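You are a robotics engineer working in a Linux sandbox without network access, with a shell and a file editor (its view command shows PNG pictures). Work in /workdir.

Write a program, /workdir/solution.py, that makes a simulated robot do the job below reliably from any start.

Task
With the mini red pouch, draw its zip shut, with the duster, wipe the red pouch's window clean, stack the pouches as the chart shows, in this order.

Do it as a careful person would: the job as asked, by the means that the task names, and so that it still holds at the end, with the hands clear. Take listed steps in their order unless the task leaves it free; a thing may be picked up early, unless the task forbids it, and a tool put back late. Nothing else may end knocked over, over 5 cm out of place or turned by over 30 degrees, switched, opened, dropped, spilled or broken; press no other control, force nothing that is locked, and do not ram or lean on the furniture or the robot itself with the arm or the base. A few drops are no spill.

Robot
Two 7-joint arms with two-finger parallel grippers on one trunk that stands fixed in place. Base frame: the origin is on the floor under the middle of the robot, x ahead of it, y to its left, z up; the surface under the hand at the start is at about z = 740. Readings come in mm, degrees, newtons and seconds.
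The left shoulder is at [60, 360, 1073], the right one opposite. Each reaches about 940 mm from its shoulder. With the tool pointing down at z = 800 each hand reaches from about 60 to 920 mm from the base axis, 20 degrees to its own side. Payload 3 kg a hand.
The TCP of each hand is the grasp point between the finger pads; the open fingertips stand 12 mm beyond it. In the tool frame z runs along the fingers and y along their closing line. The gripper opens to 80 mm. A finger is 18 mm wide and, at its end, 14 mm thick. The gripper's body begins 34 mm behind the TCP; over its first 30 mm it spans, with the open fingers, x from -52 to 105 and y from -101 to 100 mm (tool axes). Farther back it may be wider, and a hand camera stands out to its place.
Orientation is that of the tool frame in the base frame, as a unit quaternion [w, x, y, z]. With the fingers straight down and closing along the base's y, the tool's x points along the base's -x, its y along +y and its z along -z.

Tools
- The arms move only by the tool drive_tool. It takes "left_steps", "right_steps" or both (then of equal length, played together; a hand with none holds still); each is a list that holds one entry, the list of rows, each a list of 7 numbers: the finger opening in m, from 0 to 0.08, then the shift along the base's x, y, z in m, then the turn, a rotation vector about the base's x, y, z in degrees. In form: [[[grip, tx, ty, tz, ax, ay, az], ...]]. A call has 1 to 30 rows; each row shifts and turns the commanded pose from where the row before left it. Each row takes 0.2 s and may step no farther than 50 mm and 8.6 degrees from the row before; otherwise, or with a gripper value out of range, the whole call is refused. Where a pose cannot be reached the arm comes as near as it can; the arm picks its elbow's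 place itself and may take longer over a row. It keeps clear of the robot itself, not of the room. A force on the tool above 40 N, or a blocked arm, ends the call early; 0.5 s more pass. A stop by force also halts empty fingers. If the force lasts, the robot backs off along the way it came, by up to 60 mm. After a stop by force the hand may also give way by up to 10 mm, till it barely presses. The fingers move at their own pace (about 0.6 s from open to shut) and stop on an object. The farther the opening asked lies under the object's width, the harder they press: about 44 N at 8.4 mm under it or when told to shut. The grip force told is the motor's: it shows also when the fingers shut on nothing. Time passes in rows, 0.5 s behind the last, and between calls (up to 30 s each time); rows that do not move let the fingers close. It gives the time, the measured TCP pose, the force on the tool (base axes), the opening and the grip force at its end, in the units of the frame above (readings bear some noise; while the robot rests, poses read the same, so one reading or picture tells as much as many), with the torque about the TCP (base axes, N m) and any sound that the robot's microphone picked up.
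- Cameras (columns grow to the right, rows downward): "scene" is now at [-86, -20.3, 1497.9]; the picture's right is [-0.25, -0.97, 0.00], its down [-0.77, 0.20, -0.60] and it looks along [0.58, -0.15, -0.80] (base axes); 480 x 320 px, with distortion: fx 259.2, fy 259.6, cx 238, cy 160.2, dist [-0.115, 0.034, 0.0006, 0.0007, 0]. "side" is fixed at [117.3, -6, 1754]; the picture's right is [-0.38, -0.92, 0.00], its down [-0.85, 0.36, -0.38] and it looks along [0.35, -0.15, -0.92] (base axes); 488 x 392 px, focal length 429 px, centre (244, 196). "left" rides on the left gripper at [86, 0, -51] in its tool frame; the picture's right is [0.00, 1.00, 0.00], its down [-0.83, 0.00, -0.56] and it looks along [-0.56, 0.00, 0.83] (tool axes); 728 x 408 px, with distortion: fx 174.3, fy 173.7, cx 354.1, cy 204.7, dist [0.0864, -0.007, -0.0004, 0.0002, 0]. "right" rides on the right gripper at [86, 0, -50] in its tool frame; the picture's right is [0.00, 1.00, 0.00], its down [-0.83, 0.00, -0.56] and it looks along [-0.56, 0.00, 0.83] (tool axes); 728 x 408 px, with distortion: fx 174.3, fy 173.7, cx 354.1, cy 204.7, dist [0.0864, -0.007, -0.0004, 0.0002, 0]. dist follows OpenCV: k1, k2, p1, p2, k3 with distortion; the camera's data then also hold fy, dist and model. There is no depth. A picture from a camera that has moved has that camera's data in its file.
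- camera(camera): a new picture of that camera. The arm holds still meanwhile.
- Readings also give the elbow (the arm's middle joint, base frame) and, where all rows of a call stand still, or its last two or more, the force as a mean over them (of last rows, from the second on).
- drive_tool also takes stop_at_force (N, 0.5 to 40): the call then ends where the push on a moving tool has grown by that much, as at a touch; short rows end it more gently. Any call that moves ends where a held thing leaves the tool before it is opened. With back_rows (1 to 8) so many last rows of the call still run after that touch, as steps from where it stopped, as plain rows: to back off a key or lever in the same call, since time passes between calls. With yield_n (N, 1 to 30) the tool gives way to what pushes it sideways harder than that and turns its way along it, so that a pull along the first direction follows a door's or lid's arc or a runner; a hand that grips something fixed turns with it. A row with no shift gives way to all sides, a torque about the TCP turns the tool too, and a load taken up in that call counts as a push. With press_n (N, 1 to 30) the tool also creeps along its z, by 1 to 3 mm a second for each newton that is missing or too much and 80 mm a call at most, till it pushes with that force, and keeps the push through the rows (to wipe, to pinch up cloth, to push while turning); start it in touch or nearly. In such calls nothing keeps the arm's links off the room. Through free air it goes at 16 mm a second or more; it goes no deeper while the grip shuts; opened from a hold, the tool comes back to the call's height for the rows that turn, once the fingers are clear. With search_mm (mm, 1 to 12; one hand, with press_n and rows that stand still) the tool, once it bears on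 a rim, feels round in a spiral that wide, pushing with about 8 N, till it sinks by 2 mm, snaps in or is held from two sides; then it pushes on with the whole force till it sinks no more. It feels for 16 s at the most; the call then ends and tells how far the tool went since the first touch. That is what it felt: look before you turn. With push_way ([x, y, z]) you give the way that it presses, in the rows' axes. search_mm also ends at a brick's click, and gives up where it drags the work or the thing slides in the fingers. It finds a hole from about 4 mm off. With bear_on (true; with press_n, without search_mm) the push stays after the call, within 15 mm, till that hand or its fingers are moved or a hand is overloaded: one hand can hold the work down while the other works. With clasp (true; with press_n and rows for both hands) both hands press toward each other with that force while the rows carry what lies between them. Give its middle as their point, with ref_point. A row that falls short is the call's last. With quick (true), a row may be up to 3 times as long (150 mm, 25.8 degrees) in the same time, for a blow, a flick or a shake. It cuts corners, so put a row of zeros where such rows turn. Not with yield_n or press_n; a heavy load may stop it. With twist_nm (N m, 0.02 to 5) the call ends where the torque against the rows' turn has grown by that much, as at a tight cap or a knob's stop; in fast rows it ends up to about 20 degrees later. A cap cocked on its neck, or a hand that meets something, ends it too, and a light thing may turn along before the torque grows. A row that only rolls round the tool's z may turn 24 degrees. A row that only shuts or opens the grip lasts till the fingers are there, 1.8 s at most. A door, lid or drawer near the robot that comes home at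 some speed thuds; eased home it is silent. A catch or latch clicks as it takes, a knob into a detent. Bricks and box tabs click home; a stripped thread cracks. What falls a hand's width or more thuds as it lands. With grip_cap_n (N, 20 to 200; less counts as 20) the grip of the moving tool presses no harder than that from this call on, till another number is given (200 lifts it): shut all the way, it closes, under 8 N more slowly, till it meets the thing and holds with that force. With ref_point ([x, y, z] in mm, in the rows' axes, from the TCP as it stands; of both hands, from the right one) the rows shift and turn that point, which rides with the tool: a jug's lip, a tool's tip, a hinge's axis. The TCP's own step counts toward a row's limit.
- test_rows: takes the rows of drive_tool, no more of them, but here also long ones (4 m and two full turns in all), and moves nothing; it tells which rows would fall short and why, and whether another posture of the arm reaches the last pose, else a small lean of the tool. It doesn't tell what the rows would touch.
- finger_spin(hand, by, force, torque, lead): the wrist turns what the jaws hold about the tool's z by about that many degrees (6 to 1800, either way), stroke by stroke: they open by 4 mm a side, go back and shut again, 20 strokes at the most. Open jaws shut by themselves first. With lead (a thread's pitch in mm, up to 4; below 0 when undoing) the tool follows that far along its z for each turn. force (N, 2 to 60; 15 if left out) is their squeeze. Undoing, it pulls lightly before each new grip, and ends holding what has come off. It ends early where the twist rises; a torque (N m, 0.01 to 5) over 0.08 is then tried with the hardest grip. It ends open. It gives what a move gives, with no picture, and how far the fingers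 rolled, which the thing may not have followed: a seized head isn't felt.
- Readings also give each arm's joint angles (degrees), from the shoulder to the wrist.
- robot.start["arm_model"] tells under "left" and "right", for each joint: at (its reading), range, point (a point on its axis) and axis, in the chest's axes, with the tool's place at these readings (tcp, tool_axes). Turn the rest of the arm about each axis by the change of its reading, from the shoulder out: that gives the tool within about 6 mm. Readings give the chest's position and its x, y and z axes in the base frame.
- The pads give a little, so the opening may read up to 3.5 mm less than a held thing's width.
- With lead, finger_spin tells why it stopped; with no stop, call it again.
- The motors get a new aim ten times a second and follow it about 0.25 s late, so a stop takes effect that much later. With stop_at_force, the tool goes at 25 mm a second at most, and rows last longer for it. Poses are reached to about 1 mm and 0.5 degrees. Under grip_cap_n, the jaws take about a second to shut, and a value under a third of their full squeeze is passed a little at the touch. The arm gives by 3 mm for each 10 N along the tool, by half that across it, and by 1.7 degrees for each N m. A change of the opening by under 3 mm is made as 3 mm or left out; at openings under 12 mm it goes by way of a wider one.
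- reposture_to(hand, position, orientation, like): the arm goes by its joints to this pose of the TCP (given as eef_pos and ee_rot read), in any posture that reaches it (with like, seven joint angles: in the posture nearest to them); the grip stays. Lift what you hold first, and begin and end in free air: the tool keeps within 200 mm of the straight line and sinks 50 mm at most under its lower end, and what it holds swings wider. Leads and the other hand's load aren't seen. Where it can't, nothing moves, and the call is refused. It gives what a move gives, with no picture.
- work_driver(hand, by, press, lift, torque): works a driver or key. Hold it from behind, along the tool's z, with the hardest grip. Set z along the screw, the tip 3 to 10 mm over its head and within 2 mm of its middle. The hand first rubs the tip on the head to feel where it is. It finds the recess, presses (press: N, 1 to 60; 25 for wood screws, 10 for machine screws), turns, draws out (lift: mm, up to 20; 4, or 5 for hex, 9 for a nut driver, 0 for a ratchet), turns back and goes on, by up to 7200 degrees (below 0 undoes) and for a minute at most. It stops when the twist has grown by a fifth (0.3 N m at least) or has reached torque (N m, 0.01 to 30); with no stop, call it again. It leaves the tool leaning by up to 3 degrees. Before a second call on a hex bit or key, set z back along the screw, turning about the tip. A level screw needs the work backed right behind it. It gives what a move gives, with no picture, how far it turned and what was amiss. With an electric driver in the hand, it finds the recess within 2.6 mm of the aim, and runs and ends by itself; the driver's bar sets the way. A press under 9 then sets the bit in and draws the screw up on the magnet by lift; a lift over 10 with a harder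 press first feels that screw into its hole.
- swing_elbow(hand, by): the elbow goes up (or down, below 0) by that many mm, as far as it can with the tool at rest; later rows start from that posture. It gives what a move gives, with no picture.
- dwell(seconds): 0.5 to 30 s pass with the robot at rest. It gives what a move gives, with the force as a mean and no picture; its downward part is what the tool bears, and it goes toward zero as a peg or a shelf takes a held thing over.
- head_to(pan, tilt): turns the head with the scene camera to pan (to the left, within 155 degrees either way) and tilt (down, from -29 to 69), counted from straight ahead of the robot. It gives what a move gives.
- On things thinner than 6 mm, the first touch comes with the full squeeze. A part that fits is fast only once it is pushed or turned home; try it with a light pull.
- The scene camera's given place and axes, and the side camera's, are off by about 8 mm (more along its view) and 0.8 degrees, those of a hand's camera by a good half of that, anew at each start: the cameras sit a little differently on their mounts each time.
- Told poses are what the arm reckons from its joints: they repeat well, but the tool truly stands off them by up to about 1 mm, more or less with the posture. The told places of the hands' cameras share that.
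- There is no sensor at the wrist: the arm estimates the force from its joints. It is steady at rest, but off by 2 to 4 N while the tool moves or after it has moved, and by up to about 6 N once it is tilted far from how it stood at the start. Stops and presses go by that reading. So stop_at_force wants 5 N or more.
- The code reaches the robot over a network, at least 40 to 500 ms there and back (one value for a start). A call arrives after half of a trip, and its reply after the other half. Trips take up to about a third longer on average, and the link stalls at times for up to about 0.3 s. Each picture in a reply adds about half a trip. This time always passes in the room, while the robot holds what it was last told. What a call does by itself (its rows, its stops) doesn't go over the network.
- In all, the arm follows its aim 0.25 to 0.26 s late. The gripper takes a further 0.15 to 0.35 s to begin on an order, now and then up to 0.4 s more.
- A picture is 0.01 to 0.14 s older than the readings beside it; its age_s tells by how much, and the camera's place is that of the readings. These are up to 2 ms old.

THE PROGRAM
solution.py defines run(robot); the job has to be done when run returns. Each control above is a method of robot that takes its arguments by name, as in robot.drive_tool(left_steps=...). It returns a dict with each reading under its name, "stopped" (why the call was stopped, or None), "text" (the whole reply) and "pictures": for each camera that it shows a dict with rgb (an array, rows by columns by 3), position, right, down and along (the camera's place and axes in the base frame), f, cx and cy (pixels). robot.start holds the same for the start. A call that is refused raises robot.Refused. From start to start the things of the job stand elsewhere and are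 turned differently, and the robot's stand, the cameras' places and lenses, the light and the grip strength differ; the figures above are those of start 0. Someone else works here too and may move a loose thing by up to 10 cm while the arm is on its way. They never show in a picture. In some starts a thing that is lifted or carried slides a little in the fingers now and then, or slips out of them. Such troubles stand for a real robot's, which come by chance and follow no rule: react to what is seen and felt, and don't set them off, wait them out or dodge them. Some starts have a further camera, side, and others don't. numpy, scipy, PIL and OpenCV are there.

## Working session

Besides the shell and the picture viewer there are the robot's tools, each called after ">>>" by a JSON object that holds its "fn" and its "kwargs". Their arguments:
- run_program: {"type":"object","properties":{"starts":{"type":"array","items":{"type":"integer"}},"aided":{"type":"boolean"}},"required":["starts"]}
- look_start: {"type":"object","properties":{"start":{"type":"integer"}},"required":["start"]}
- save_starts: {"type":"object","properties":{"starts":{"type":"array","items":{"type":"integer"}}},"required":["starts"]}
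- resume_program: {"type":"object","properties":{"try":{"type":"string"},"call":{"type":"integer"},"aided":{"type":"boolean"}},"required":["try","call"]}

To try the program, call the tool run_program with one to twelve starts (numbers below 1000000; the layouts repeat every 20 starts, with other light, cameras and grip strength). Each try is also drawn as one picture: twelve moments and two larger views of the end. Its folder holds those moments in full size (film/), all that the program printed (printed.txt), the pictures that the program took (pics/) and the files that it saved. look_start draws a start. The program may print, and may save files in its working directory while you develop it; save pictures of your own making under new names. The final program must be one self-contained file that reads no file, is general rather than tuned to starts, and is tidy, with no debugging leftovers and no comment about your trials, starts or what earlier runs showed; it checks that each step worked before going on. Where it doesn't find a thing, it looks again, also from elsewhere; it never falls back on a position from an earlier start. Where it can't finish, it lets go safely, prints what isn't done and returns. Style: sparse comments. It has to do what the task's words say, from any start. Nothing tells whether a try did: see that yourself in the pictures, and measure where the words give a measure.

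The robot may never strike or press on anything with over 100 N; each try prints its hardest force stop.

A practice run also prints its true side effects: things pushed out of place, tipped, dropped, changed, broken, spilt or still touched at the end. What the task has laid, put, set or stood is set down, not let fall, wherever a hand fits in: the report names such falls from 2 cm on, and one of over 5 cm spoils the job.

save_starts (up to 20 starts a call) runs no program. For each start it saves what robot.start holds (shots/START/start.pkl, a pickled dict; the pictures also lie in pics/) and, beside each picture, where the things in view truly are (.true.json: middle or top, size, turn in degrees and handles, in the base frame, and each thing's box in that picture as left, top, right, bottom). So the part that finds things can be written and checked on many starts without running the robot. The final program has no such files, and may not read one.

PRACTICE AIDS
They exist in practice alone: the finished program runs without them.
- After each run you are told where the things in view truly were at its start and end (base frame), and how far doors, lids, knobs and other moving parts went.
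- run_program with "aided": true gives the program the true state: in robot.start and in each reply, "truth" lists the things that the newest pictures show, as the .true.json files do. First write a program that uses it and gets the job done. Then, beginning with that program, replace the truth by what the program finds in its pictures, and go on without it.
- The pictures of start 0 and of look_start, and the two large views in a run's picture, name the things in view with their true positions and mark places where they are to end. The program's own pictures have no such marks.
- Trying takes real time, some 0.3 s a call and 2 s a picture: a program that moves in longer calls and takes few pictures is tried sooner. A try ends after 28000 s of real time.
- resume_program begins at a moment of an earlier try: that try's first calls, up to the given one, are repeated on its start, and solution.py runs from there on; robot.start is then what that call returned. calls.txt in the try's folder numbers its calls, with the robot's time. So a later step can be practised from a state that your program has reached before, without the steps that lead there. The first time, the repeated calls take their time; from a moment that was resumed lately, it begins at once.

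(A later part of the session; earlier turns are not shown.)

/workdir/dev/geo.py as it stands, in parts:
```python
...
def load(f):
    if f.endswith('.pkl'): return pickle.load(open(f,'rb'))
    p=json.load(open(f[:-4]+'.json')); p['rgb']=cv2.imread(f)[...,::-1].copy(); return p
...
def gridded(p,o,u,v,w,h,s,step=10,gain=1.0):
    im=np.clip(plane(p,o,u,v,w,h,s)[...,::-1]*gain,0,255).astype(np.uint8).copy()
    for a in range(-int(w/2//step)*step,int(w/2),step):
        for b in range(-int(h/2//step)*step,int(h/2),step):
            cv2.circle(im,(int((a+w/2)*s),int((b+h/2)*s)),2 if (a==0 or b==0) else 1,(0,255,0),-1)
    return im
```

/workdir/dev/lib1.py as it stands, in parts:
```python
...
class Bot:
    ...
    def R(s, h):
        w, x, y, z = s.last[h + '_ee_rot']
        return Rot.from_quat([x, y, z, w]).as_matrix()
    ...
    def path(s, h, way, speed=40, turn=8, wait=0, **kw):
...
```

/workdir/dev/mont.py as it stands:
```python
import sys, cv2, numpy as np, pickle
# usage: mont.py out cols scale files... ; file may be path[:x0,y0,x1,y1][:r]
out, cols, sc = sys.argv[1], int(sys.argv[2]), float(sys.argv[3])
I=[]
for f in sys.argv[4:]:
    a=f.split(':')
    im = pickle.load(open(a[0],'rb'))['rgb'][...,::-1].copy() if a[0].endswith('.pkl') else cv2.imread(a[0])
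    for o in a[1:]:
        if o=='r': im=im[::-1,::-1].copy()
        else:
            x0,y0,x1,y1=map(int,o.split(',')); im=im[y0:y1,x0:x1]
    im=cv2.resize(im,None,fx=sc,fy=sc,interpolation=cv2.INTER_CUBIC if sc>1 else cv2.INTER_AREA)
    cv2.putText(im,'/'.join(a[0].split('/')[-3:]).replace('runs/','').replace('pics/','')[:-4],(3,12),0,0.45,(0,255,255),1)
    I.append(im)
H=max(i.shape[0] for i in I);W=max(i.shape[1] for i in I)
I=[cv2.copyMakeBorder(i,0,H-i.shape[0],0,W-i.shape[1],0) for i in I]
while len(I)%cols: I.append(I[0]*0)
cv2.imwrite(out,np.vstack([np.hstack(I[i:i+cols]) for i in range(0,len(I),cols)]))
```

```bash
cd /workdir; cut -c1-200 runs/012_start5/printed.txt | sed 's/rerr=\[[^]]*\]//; s/stop=None snd=None//; s/\.0,/,/g; s/\.0\]/]/g' | grep -v "own_corners\| pic " | head -60; d=runs/012_start5; python dev/mont.py tmp/m1.png 3 0.7 $d/w0l.pkl:r $d/w1l.pkl:r $d/w1.pkl:r $d/w2l_2.pkl:r $d/w2_2.pkl:r $d/w2l_4.pkl:r $d/w2_4.pkl:r $d/w3l.pkl:r $d/w4l.pkl:r $d/w5.pkl:r $d/w6.pkl:r
```

```text
[1] t=56.8 right pos=[ 470.3 -150.6  899. ] err=[ 0.3 -0.6 -1. ]  F=[ 0.   1.3 -0.1] open=40.5 gf=0.1 q=[-37.2, 5.7, 63.2, 144.8, -9.1, 32.8, -56.3]  real=5.0
[2] t=60.1 right pos=[ 470.1 -269.8  899.1] err=[ 0.1  0.2 -0.9]  F=[-0.5  0.1  0.4] open=40.5 gf=0.1 q=[-46, -6.5, 60, 152.3, 11.6, 31.2, 4.2]  real=5.5
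[3] t=61.5 right pos=[ 469.8 -269.3  789.4] err=[-0.2  0.7 -0.6]  F=[-0.9  0.9  0.1] open=40.5 gf=0.0 q=[-30.5, 21.5, 34.6, 148.5, -42.3, 17.7, 43.4]  real=2.7
[4] t=63.2 right pos=[ 470.7 -270.   763.1] err=[0.7 0.  0.6]  F=[-2.8 -1.1 14.5] open=40.3 gf=0.1 q=[-24.5, 25.9, 27.3, 146.3, -49.1, 15.2, 48.9]  real=3.4
[5] t=69.6 right pos=[ 470.9 -269.8  763.3] err=[0.9 0.2 0.8]  F=[-0.8  0.9  6.6] open=6.2 gf=17.6 q=[-24.3, 25.9, 27.2, 146.2, -49.2, 15.3, 48.8]  real=23.4
       {'centre': [471, -43, 767], 'corners': [[425, 29, 771], [425, -112, 761], [533, -106, 751], [515, 29, 761]], 'top_z': 786.0}
[7] t=72.3 right pos=[ 469.5 -270.5  888.3] err=[-0.5 -0.5 -1.7]  F=[-0.1 -0.4 -0.8] open=3.2 gf=36.4 q=[-48.3, -3.7, 61.8, 152.8, 6.7, 29, 7.6]  real=9.6
[8] t=75.5 right pos=[ 472.8 -150.9  888.5] err=[ 0.8  0.1 -1.5]  F=[-0.2 -0.7 -0.4] open=3.4 gf=36.6 q=[-42.9, 8.2, 67, 148.5, 30.1, 22.8, -93.9]  real=11.5
[9] t=77.6 left pos=[471.8  21.3 839.3] err=[-0.2  0.3 -0.7]  F=[ 0.6  2.9 -1.3] open=44.0 gf=0.1 q=[46.3, 19.4, -6.2, 133.7, 63.4, 22.7, -108]  real=8.8
[10] t=78.6 left pos=[471.3  21.  800.2] err=[-0.7  0.   0.2]  F=[-0.7  1.  -1.4] open=44.0 gf=0.0 q=[43.7, 25.4, -2.8, 130.9, 71, 20.4, -115.7]  real=4.1
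[11] t=80.5 left pos=[472.1  21.2 780.7] err=[0.1 0.2 1.7]  F=[-0.1 -0.4  1.6] open=44.0 gf=0.0 q=[42.4, 28.5, -1.3, 129.3, 74.3, 19.4, -119.3]  real=8.2
       {'centre': [477, -34, 764], 'corners': [[424, 34, 770], [439, -107, 762], [546, -87, 750], [514, 41, 761]], 'top_z': 785.0}
[13] t=82.4 right pos=[472.3 -76.4 858.9] err=[ 0.3 -0.4 -1.1]  F=[-1.1 -0.5  0.5] open=3.4 gf=37.2 q=[-19.7, 19.4, 50.4, 143.9, 13.7, 14, -74.9]  real=11.5
[14] t=84.8 right pos=[472.8 -76.4 788.4] err=[ 0.8 -0.4 -0.6]  F=[ 2.2 -0.2  4.7] open=3.4 gf=36.9 q=[-7.9, 30.4, 36.9, 141.5, 7.1, 5, -72.9]  real=18.2
       {'centre': [477, -34, 762], 'corners': [[424, 34, 770], [439, -107, 761], [543, -83, 750], [514, 42, 762]], 'top_z': 784.0}
[17] t=88.3 right pos=[472.1 -97.  790.2] err=[0.1 2.  0.2]  F=[0.6 2.6 3.1] open=3.4 gf=36.7 q=[-14.3, 30.4, 39.7, 143.6, 1.2, 4.9, -70.8]  real=18.2
       {'centre': [475, -32, 763], 'corners': [[422, 35, 770], [439, -106, 760], [536, -88, 752], [511, 44, 762]], 'top_z': 784.0}
[18] t=90.8 right pos=[486.9 -97.5 789.5] err=[-0.1  1.5 -0.5]  F=[0.7 3.7 3.5] open=3.4 gf=36.6 q=[-16, 32.3, 39.6, 141.1, -5.9, 6.6, -66]  real=16.1
       {'centre': [477, -32, 763], 'corners': [[422, 35, 770], [442, -106, 761], [545, -77, 750], [512, 45, 762]], 'top_z': 783.0}
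[19] t=93.4 right pos=[502.3 -97.5 789.9] err=[ 0.3  1.5 -0.1]  F=[-0.8  1.4  1.1] open=3.4 gf=37.1 q=[-17.7, 34.2, 39.9, 138.3, -11.9, 8.6, -62.1]  real=14.3
       {'centre': [482, -28, 763], 'corners': [[421, 34, 770], [453, -104, 762], [551, -72, 750], [509, 51, 762]], 'top_z': 783.0}
[22] t=97.0 right pos=[457.4 -98.4 790. ] err=[0.4 0.6 0. ]  F=[0.1 2.1 1.4] open=3.4 gf=36.6 q=[-18.2, 31.1, 41.4, 145.8, -12.1, 3.5, -59.9]  real=14.6
       {'centre': [468, -23, 763], 'corners': [[422, 49, 770], [423, -92, 761], [512, -91, 763], [513, 48, 761]], 'top_z': 784.0}
[23] t=99.2 right pos=[442.9 -99.  789.6] err=[ 0.9  0.  -0.4]  F=[0.7 1.8 3.6] open=3.2 gf=36.8 q=[-18.3, 30.2, 41.7, 148.2, -12.6, 1.9, -58.8]  real=14.6
       {'centre': [464, -18, 763], 'corners': [[411, -82, 761], [500, -90, 762], [516, 48, 761], [426, 58, 761]], 'top_z': 784.0}
[26] t=101.8 right pos=[442.3 -99.4 878.9] err=[ 0.3 -0.4 -1.1]  F=[ 0.5  0.6 -0.5] open=3.2 gf=36.4 q=[-48.1, 20.5, 74.3, 151.2, -5.6, 14.9, -60.5]  real=9.1
       {'centre': [464, -17, 765], 'corners': [[411, -80, 763], [502, -90, 763], [516, 48, 761], [427, 59, 761]], 'top_z': 786.0}
[27] t=103.3 left pos=[471.3  21.2 819.6] err=[-0.7  0.2  0.6]  F=[ 0.   1.1 -2.4] open=44.0 gf=0.0 q=[45.7, 22.5, -5.1, 132.4, 67.8, 21.7, -112.1]  real=6.7
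       {'centre': [465, -16, 768], 'corners': [[414, -82, 761], [504, -89, 762], [516, 51, 761], [426, 59, 771]], 'top_z': 786.0}
       {'centre': [555, -40, 755], 'size': [760, 330, 31], 'yaw': -90, 'tilt': 0, 'foot_top_z': [740, 771]}
[28] t=105.7 right pos=[ 470.2 -290.8  899.2] err=[ 0.2 -0.8 -0.8]  F=[-0.2  2.3  0.6] open=3.2 gf=36.8 q=[-105, 9.8, 111.9, 152.9, -17.2, 31.7, -22.9]  real=7
[29] t=109.1 left pos=[471.5 -41.6 830.1] err=[-0.5 -0.6  0.1]  F=[ 1.4  1.4 -0.4] open=79.9 gf=0.1 q=[85.3, 34.7, -40.6, 119.9, 36.6, 38.1, 20.2]  real=13.0
[31] t=111.9 left pos=[472.  -41.3 785.8] err=[ 0.  -0.3  0.8]  F=[-0.1  2.   3.2] open=79.9 gf=0.0 q=[82.1, 40.2, -36.3, 118.2, 41.9, 34.7, 16.6]  real=8.8
       {'centre': [465, -18, 765], 'corners': [[415, -83, 761], [504, -90, 761], [516, 50, 761], [426, 58, 771]], 'top_z': 784.0}
[32] t=114.3 left pos=[471.6 -41.7 786.9] err=[-0.4 -0.7  1.9]  F=[ 1.  -0.6  1.8] open=79.9 gf=0.2 q=[71, 35.7, -25.2, 119.4, 29.6, 30.7, -36]  real=12.7
       {'centre': [489, -24, 766], 'corners': [[407, -14, 761], [446, -94, 761], [572, -33, 761], [533, 48, 771]], 'top_z': 784.0}
       {'centre': [555, -40, 755], 'size': [760, 330, 31], 'yaw': -90, 'tilt': 0, 'foot_top_z': [740, 771]}
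[33] t=116.8 left pos=[471.9 -42.3 786.4] err=[-0.1 -1.3  1.4]  F=[-0.7  2.3  2. ] open=79.9 gf=0.1 q=[59.9, 33.4, -14.6, 119.9, 17.3, 28.7, -87.7]  real=13.8
       {'centre': [499, -32, 765], 'corners': [[419, -49, 761], [550, -100, 761], [582, -16, 771], [451, 35, 761]], 'top_z': 784.0}
       {'centre': [555, -40, 755], 'size': [760, 330, 31], 'yaw': -90, 'tilt': 0, 'foot_top_z': [740, 771]}
[34] t=119.2 left pos=[472.  -42.2 786.6] err=[ 0.  -1.2  1.6]  F=[0.5 1.9 2.8] open=79.7 gf=0.1 q=[47.6, 32.2, -3, 120.5, 3.3, 27.3, -137.6]  real=14.4
       {'centre': [494, -61, 765], 'corners': [[439, 0, 761], [462, -139, 761], [551, -124, 771], [527, 15, 761]], 'top_z': 784.0}
       {'centre': [555, -40, 755], 'size': [760, 330, 31], 'yaw': -90, 'tilt': 0, 'foot_top_z': [740, 771]}
[35] t=120.8 left pos=[471.6 -40.6 834.6] err=[-0.4  0.4 -0.4]  F=[-1.9  3.1 -1.6] open=79.9 gf=0.0 q=[48.6, 25.7, -4.2, 122, 3.3, 32.3, -138]  real=8.3
       {'centre': [494, -61, 767], 'corners': [[438, 0, 761], [461, -139, 761], [551, -124, 771], [528, 15, 761]], 'top_z': 786.0}
       {'centre': [555, -40, 755], 'size': [760, 330, 31], 'yaw': -90, 'tilt': 0, 'foot_top_z': [740, 771]}
[37] t=124.7 left pos=[471.6  58.8 880.5] err=[-0.4 -0.2  0.5]  F=[ 0.7  0.7 -0.8] open=79.9 gf=0.0 q=[38.2, 10.4, -2.5, 139.7, 53.8, 24.7, -102.7]  real=11.8
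[38] t=126.8 right pos=[ 470.8 -270.9  889. ] err=[ 0.8 -0.9 -1. ]  F=[ 0.6 -1.5  0.6] open=3.1 gf=37.4 q=[-103.3, 4.1, 114.3, 152.7, -7.2, 28.8, 17.2]  real=7.4
[39] t=128.0 right pos=[ 470.3 -271.4  818.6] err=[ 0.3 -1.4 -1.4]  F=[-0.3 -0.9 -0.9] open=3.1 gf=36.9 q=[-117.5, -16.2, 136.2, 150.6, 34.3, 20.5, -12.4]  real=
[41] t=130.5 right pos=[ 470.3 -270.5  765.2] err=[ 0.3 -0.5  0.2]  F=[1.  1.  4.5] open=3.2 gf=36.9 q=[-125.6, -27, 148.1, 145.8, 54.5, 17.3, -27.5]  real=8.4
[42] t=133.0 right pos=[ 470.8 -270.5  765.1] err=[ 0.8 -0.5  0.1]  F=[0.2 0.9 1.2] open=40.2 gf=0.0 q=[-125.6, -27.1, 148, 145.7, 54.4, 17.4, -27.4]  real=7.6
[43] t=134.6 right pos=[ 470.3 -270.9  854. ] err=[ 0.3 -0.9 -1. ]  F=[-0.3  0.1  2.3] open=40.2 gf=0.0 q=[-101.1, -10.2, 117.5, 152.2, 22.7, 24.3, -3.8]  real=5
```

View /workdir/tmp/m1.png

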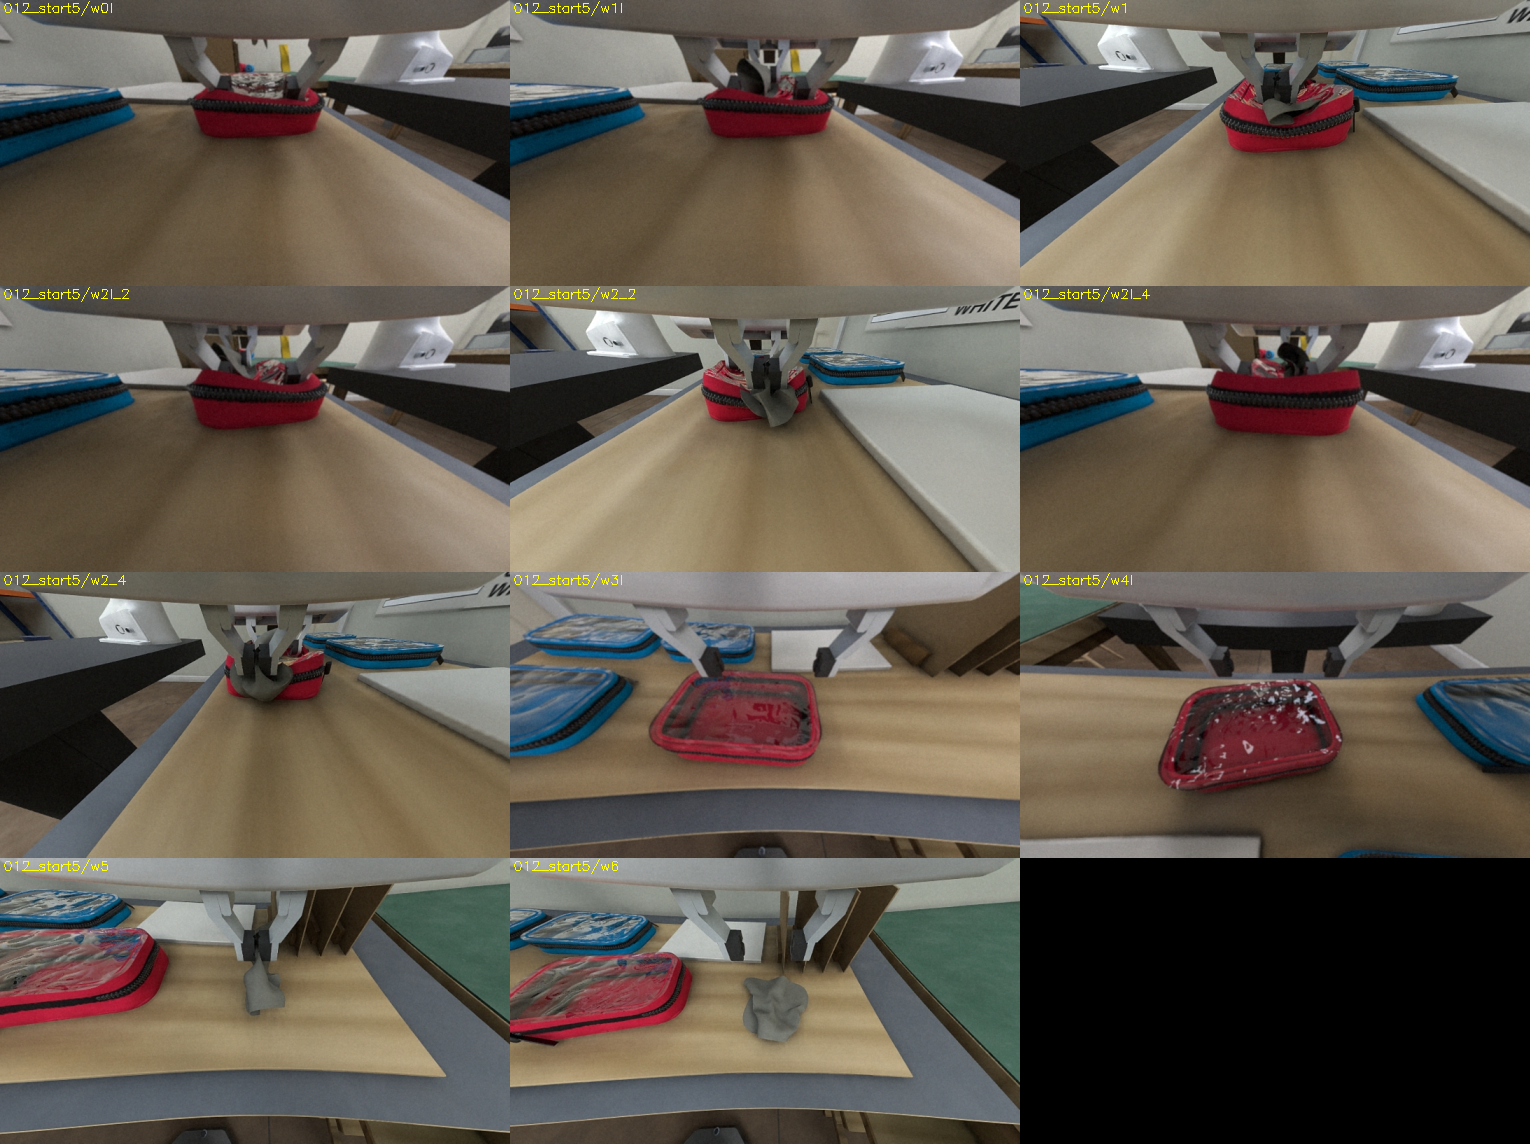

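```bash
cd /workdir && python dev/mont.py tmp/m1.png 4 0.52 $(for i in $(seq 0 19); do echo shots/$i/pics/000_right.png:r; done); python dev/mont.py tmp/m2.png 4 1.3 $(for i in 0 1 2 3 4 6 7 8 9 10 11 12; do echo shots/$i/pics/000_right.png:205,240,505,370 shots/$i/pics/000_left.png:205,240,505,370; done); python - <<'E'
import pickle
s=pickle.load(open('/workdir/shots/5/start.pkl','rb'))
print(s['arm_model']['right']['range'], s['arm_model']['left']['range']); print(list(s.keys()))
E
```

```text
[[-164.0, 164.0], [-99.0, 99.0], [-164.0, 164.0], [6.0, 174.0], [-164.0, 164.0], [-33.0, 179.0], [-209.0, 119.0]] [[-164.0, 164.0], [-99.0, 99.0], [-164.0, 164.0], [6.0, 174.0], [-164.0, 164.0], [-33.0, 179.0], [-209.0, 119.0]]
['stopped', 'text', 't', 'left_eef_pos', 'left_ee_rot', 'left_contact_force', 'left_wrist_torque', 'left_opening', 'left_gripper_force', 'left_joint angles', 'left_elbow', 'right_eef_pos', 'right_ee_rot', 'right_contact_force', 'right_wrist_torque', 'right_opening', 'right_gripper_force', 'right_joint angles', 'right_elbow', 'chest position', 'chest axes', 'head pan, tilt', 'pictures', 'arm_model']
```

View /workdir/tmp/m1.png

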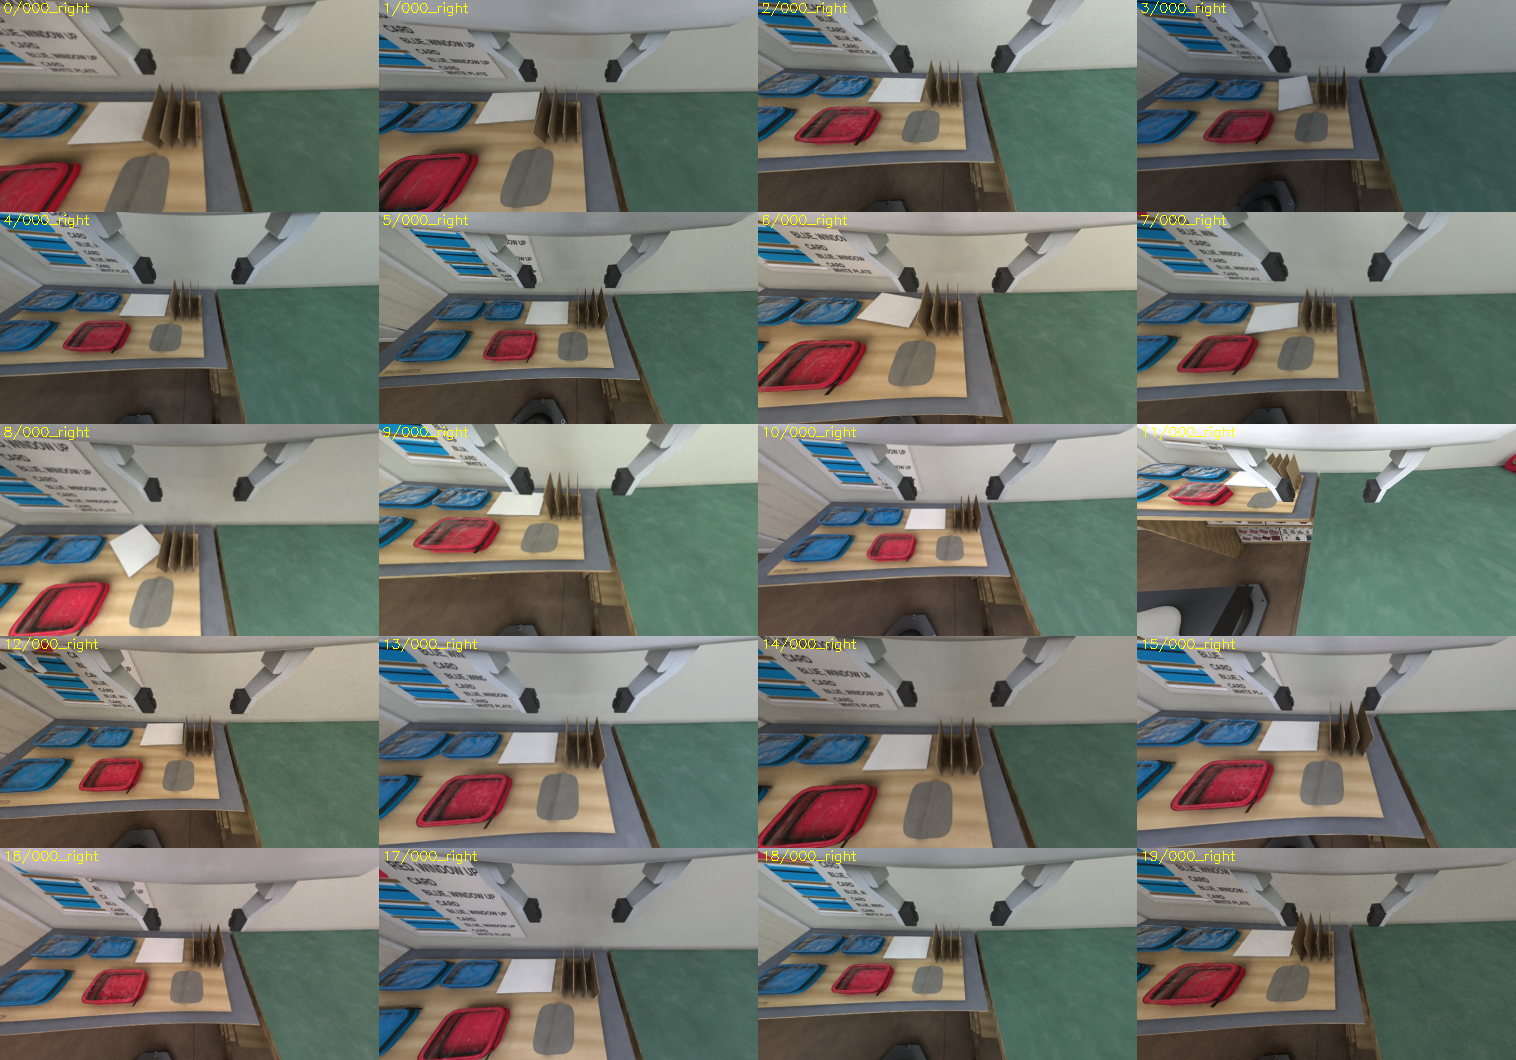

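View /workdir/tmp/m2.png

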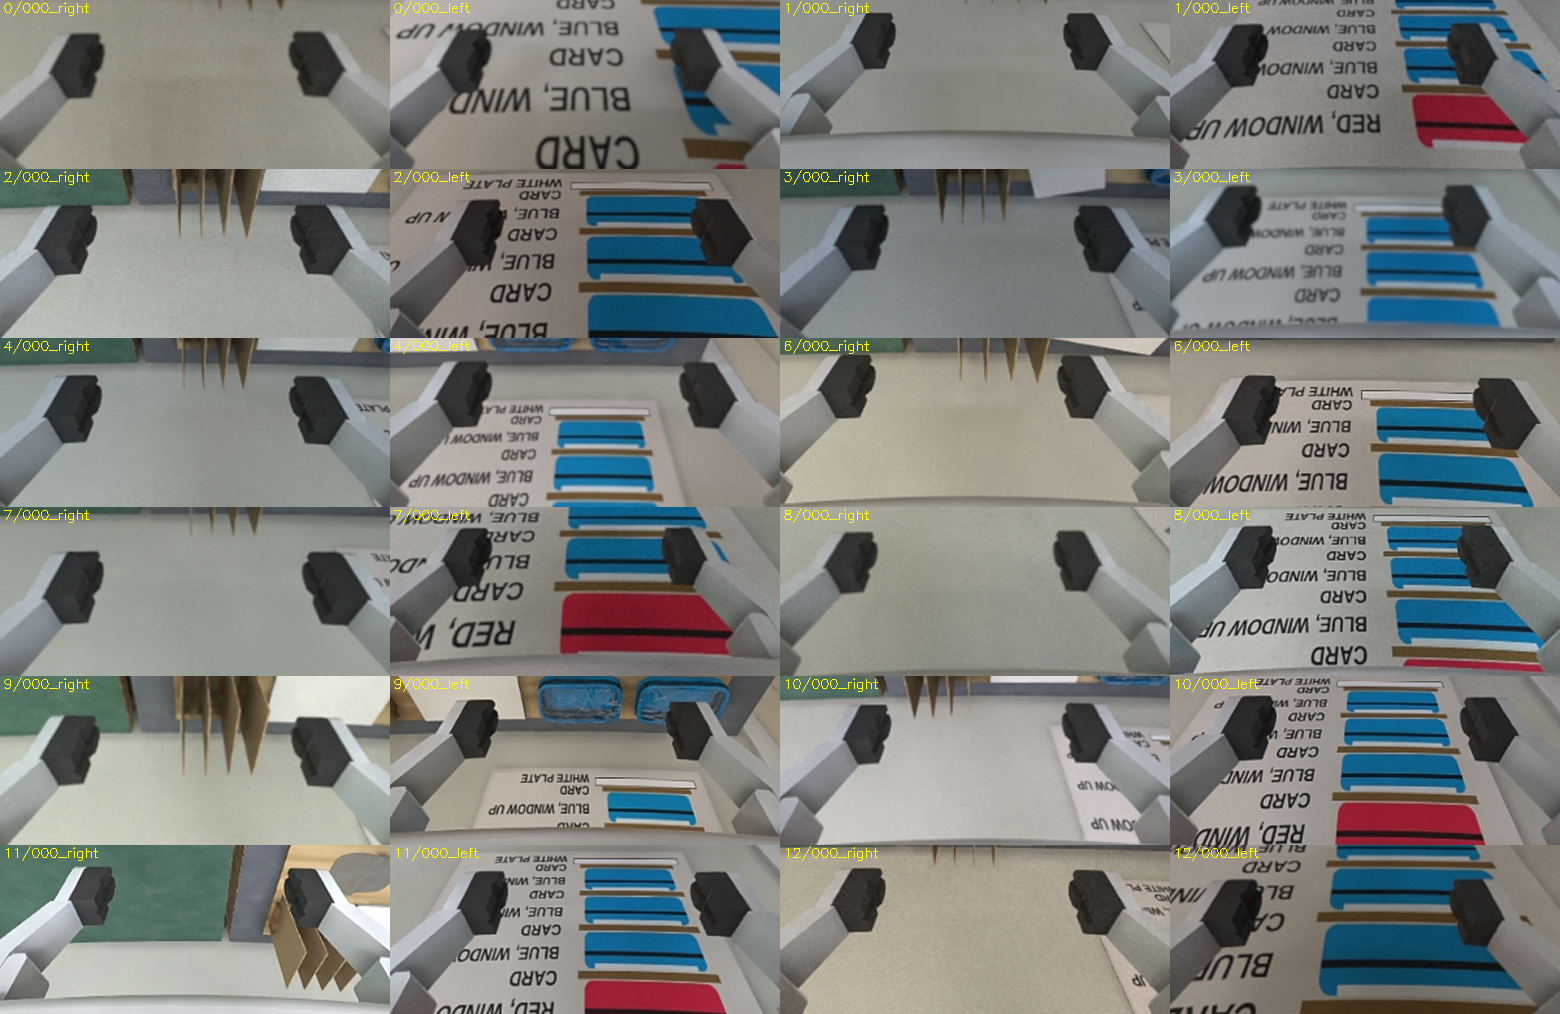

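```bash
cd /workdir && cat > tmp/t.py <<'E'
import sys; sys.path.insert(0,'dev')
from geo import *
from scipy.spatial.transform import Rotation as Rot
np.set_printoptions(suppress=True,precision=2,linewidth=200)
I=[]
for i in range(20):
    s=pickle.load(open(f'shots/{i}/start.pkl','rb'))
    for h in ('left','right'):
        p=dict(s['pictures'][h]); w,x,y,z=s[h+'_ee_rot']; R=Rot.from_quat([x,y,z,w]).as_matrix(); t=np.array(s[h+'_eef_pos'])
        for k in ('right','down','along'): p[k]=R.T@p[k]
        p['position']=R.T@(p['position']-t)
        if h=='right': print(i,h,p['position'],p['along'],p['right'],p['f'],p['fy'],p['cx'],p['cy'],p['dist'],p['rgb'].shape,s[h+'_opening'], s['chest position'], s['left_eef_pos'], s['right_eef_pos'])
        if h=='right' and i in (4,5,12): I.append(gridded(p,(9,45,-10),(0,1,0),(0,0,1),60,70,8,5,1.5))
cv2.imwrite('tmp/m1.png',np.hstack(I))
print(s['pictures']['right']['right'],s['pictures']['right']['position'])
E
python tmp/t.py
```

```text
0 right [ 84.9    0.63 -49.6 ] [-0.56  0.    0.83] [ 0.  1. -0.] 174.3 173.7 354.1 204.7 [ 0.09 -0.01 -0.    0.    0.  ] (408, 728, 3) 80.0 [-0.1, 0.1, 1072.9] [622.2, -44.1, 1003.9] [478.9, -496.0, 996.8]
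1 right [ 85.6  -0.2 -49.5] [-0.56  0.    0.83] [0. 1. 0.] 174.3 173.7 354.1 204.7 [ 0.09 -0.01 -0.    0.    0.  ] (408, 728, 3) 79.9 [0.1, 0.1, 1073.2] [566.7, 18.0, 1080.5] [511.4, -435.9, 1016.9]
2 right [ 86.9  -0.1 -49.4] [-0.56  0.    0.83] [ 0.  1. -0.] 174.3 173.7 354.1 204.7 [ 0.09 -0.01 -0.    0.    0.  ] (408, 728, 3) 79.9 [0.1, -0.1, 1073.0] [676.1, 23.3, 999.2] [474.4, -477.0, 1013.7]
3 right [ 86.8    0.67 -49.4 ] [-0.56 -0.    0.83] [-0.  1.  0.] 174.3 173.7 354.1 204.7 [ 0.09 -0.01 -0.    0.    0.  ] (408, 728, 3) 80.0 [0.1, -0.1, 1072.9] [483.5, -39.0, 1025.2] [370.1, -488.7, 1041.8]
4 right [ 85.4  -0.9 -49.5] [-0.56  0.    0.83] [ 0.  1. -0.] 174.3 173.7 354.1 204.7 [ 0.09 -0.01 -0.    0.    0.  ] (408, 728, 3) 80.0 [-0.1, -0.0, 1073.1] [535.8, 115.8, 1026.1] [511.0, -432.3, 1059.4]
5 right [ 86.2   0.8 -49.7] [-0.56  0.    0.83] [ 0.  1. -0.] 174.3 173.7 354.1 204.7 [ 0.09 -0.01 -0.    0.    0.  ] (408, 728, 3) 79.9 [0.1, 0.1, 1073.1] [408.4, 38.9, 1069.6] [446.6, -269.7, 1075.9]
6 right [ 86.6   -0.73 -49.3 ] [-0.56 -0.    0.83] [-0.  1.  0.] 174.3 173.7 354.1 204.7 [ 0.09 -0.01 -0.    0.    0.  ] (408, 728, 3) 80.1 [0.1, -0.1, 1073.2] [569.8, 110.7, 983.9] [501.9, -385.9, 1000.8]
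7 right [ 87.     0.5  -49.47] [-0.56  0.    0.83] [ 0.  1. -0.] 174.3 173.7 354.1 204.7 [ 0.09 -0.01 -0.    0.    0.  ] (408, 728, 3) 79.9 [-0.0, -0.0, 1073.1] [685.2, 33.9, 1052.3] [465.4, -493.2, 1066.3]
8 right [ 85.9   -0.83 -49.7 ] [-0.56 -0.    0.83] [-0.  1.  0.] 174.3 173.7 354.1 204.7 [ 0.09 -0.01 -0.    0.    0.  ] (408, 728, 3) 80.0 [-0.0, 0.2, 1073.1] [484.1, 35.5, 1045.0] [471.7, -456.8, 1080.8]
9 right [ 86.8    0.03 -49.87] [-0.56  0.    0.83] [ 0.  1. -0.] 174.3 173.7 354.1 204.7 [ 0.09 -0.01 -0.    0.    0.  ] (408, 728, 3) 80.2 [0.0, -0.1, 1072.9] [479.6, 74.0, 995.1] [494.5, -383.6, 992.1]
10 right [ 86.5  -0.7 -49.7] [-0.56 -0.    0.83] [0. 1. 0.] 174.3 173.7 354.1 204.7 [ 0.09 -0.01 -0.    0.    0.  ] (408, 728, 3) 79.9 [0.2, -0.1, 1073.0] [610.5, 100.0, 1072.7] [445.7, -330.1, 1078.0]
11 right [ 86.9    0.67 -49.5 ] [-0.56 -0.    0.83] [-0.  1.  0.] 174.3 173.7 354.1 204.7 [ 0.09 -0.01 -0.    0.    0.  ] (408, 728, 3) 80.1 [0.0, 0.1, 1073.0] [592.8, -21.8, 1072.7] [228.4, -744.7, 997.5]
12 right [ 87.1    0.3  -49.67] [-0.56  0.    0.83] [-0.  1. -0.] 174.3 173.7 354.1 204.7 [ 0.09 -0.01 -0.    0.    0.  ] (408, 728, 3) 80.2 [0.0, -0.0, 1073.0] [696.4, 46.8, 1007.4] [453.8, -427.6, 1081.2]
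13 right [ 86.8    0.27 -50.  ] [-0.56 -0.    0.83] [-0.  1.  0.] 174.3 173.7 354.1 204.7 [ 0.09 -0.01 -0.    0.    0.  ] (408, 728, 3) 80.1 [0.1, 0.1, 1073.0] [532.3, 22.5, 1053.8] [525.6, -418.8, 1028.0]
14 right [ 86.9   -0.35 -49.9 ] [-0.56  0.    0.83] [-0.  1. -0.] 174.3 173.7 354.1 204.7 [ 0.09 -0.01 -0.    0.    0.  ] (408, 728, 3) 79.9 [0.1, -0.2, 1073.1] [531.5, 42.4, 1045.9] [510.2, -431.9, 1013.7]
15 right [ 86.1   -0.63 -49.73] [-0.56 -0.    0.83] [0. 1. 0.] 174.3 173.7 354.1 204.7 [ 0.09 -0.01 -0.    0.    0.  ] (408, 728, 3) 80.0 [-0.1, -0.0, 1073.0] [522.8, 138.2, 1007.8] [452.2, -290.7, 986.5]
16 right [ 86.2    0.   -49.23] [-0.56  0.    0.83] [ 0.  1. -0.] 174.3 173.7 354.1 204.7 [ 0.09 -0.01 -0.    0.    0.  ] (408, 728, 3) 80.0 [0.1, 0.0, 1073.0] [603.1, 142.1, 1004.5] [508.8, -295.4, 1049.2]
17 right [ 87.1   0.  -49.7] [-0.56  0.    0.83] [-0.  1. -0.] 174.3 173.7 354.1 204.7 [ 0.09 -0.01 -0.    0.    0.  ] (408, 728, 3) 80.0 [-0.1, 0.2, 1073.0] [634.2, 169.1, 1072.7] [531.5, -331.1, 1078.8]
18 right [ 86.2   1.1 -49.4] [-0.56  0.    0.83] [ 0.  1. -0.] 174.3 173.7 354.1 204.7 [ 0.09 -0.01 -0.    0.    0.  ] (408, 728, 3) 80.0 [0.0, -0.2, 1073.0] [480.9, 62.1, 1038.4] [473.8, -375.1, 1077.3]
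19 right [ 85.4  -0.4 -49.4] [-0.56 -0.    0.83] [0. 1. 0.] 174.3 173.7 354.1 204.7 [ 0.09 -0.01 -0.    0.    0.  ] (408, 728, 3) 80.0 [-0.0, -0.0, 1073.0] [545.4, 146.8, 1052.3] [510.6, -408.3, 1003.5]
[-0.  1. -0.] [ 425.2 -408.7 1052.9]
```

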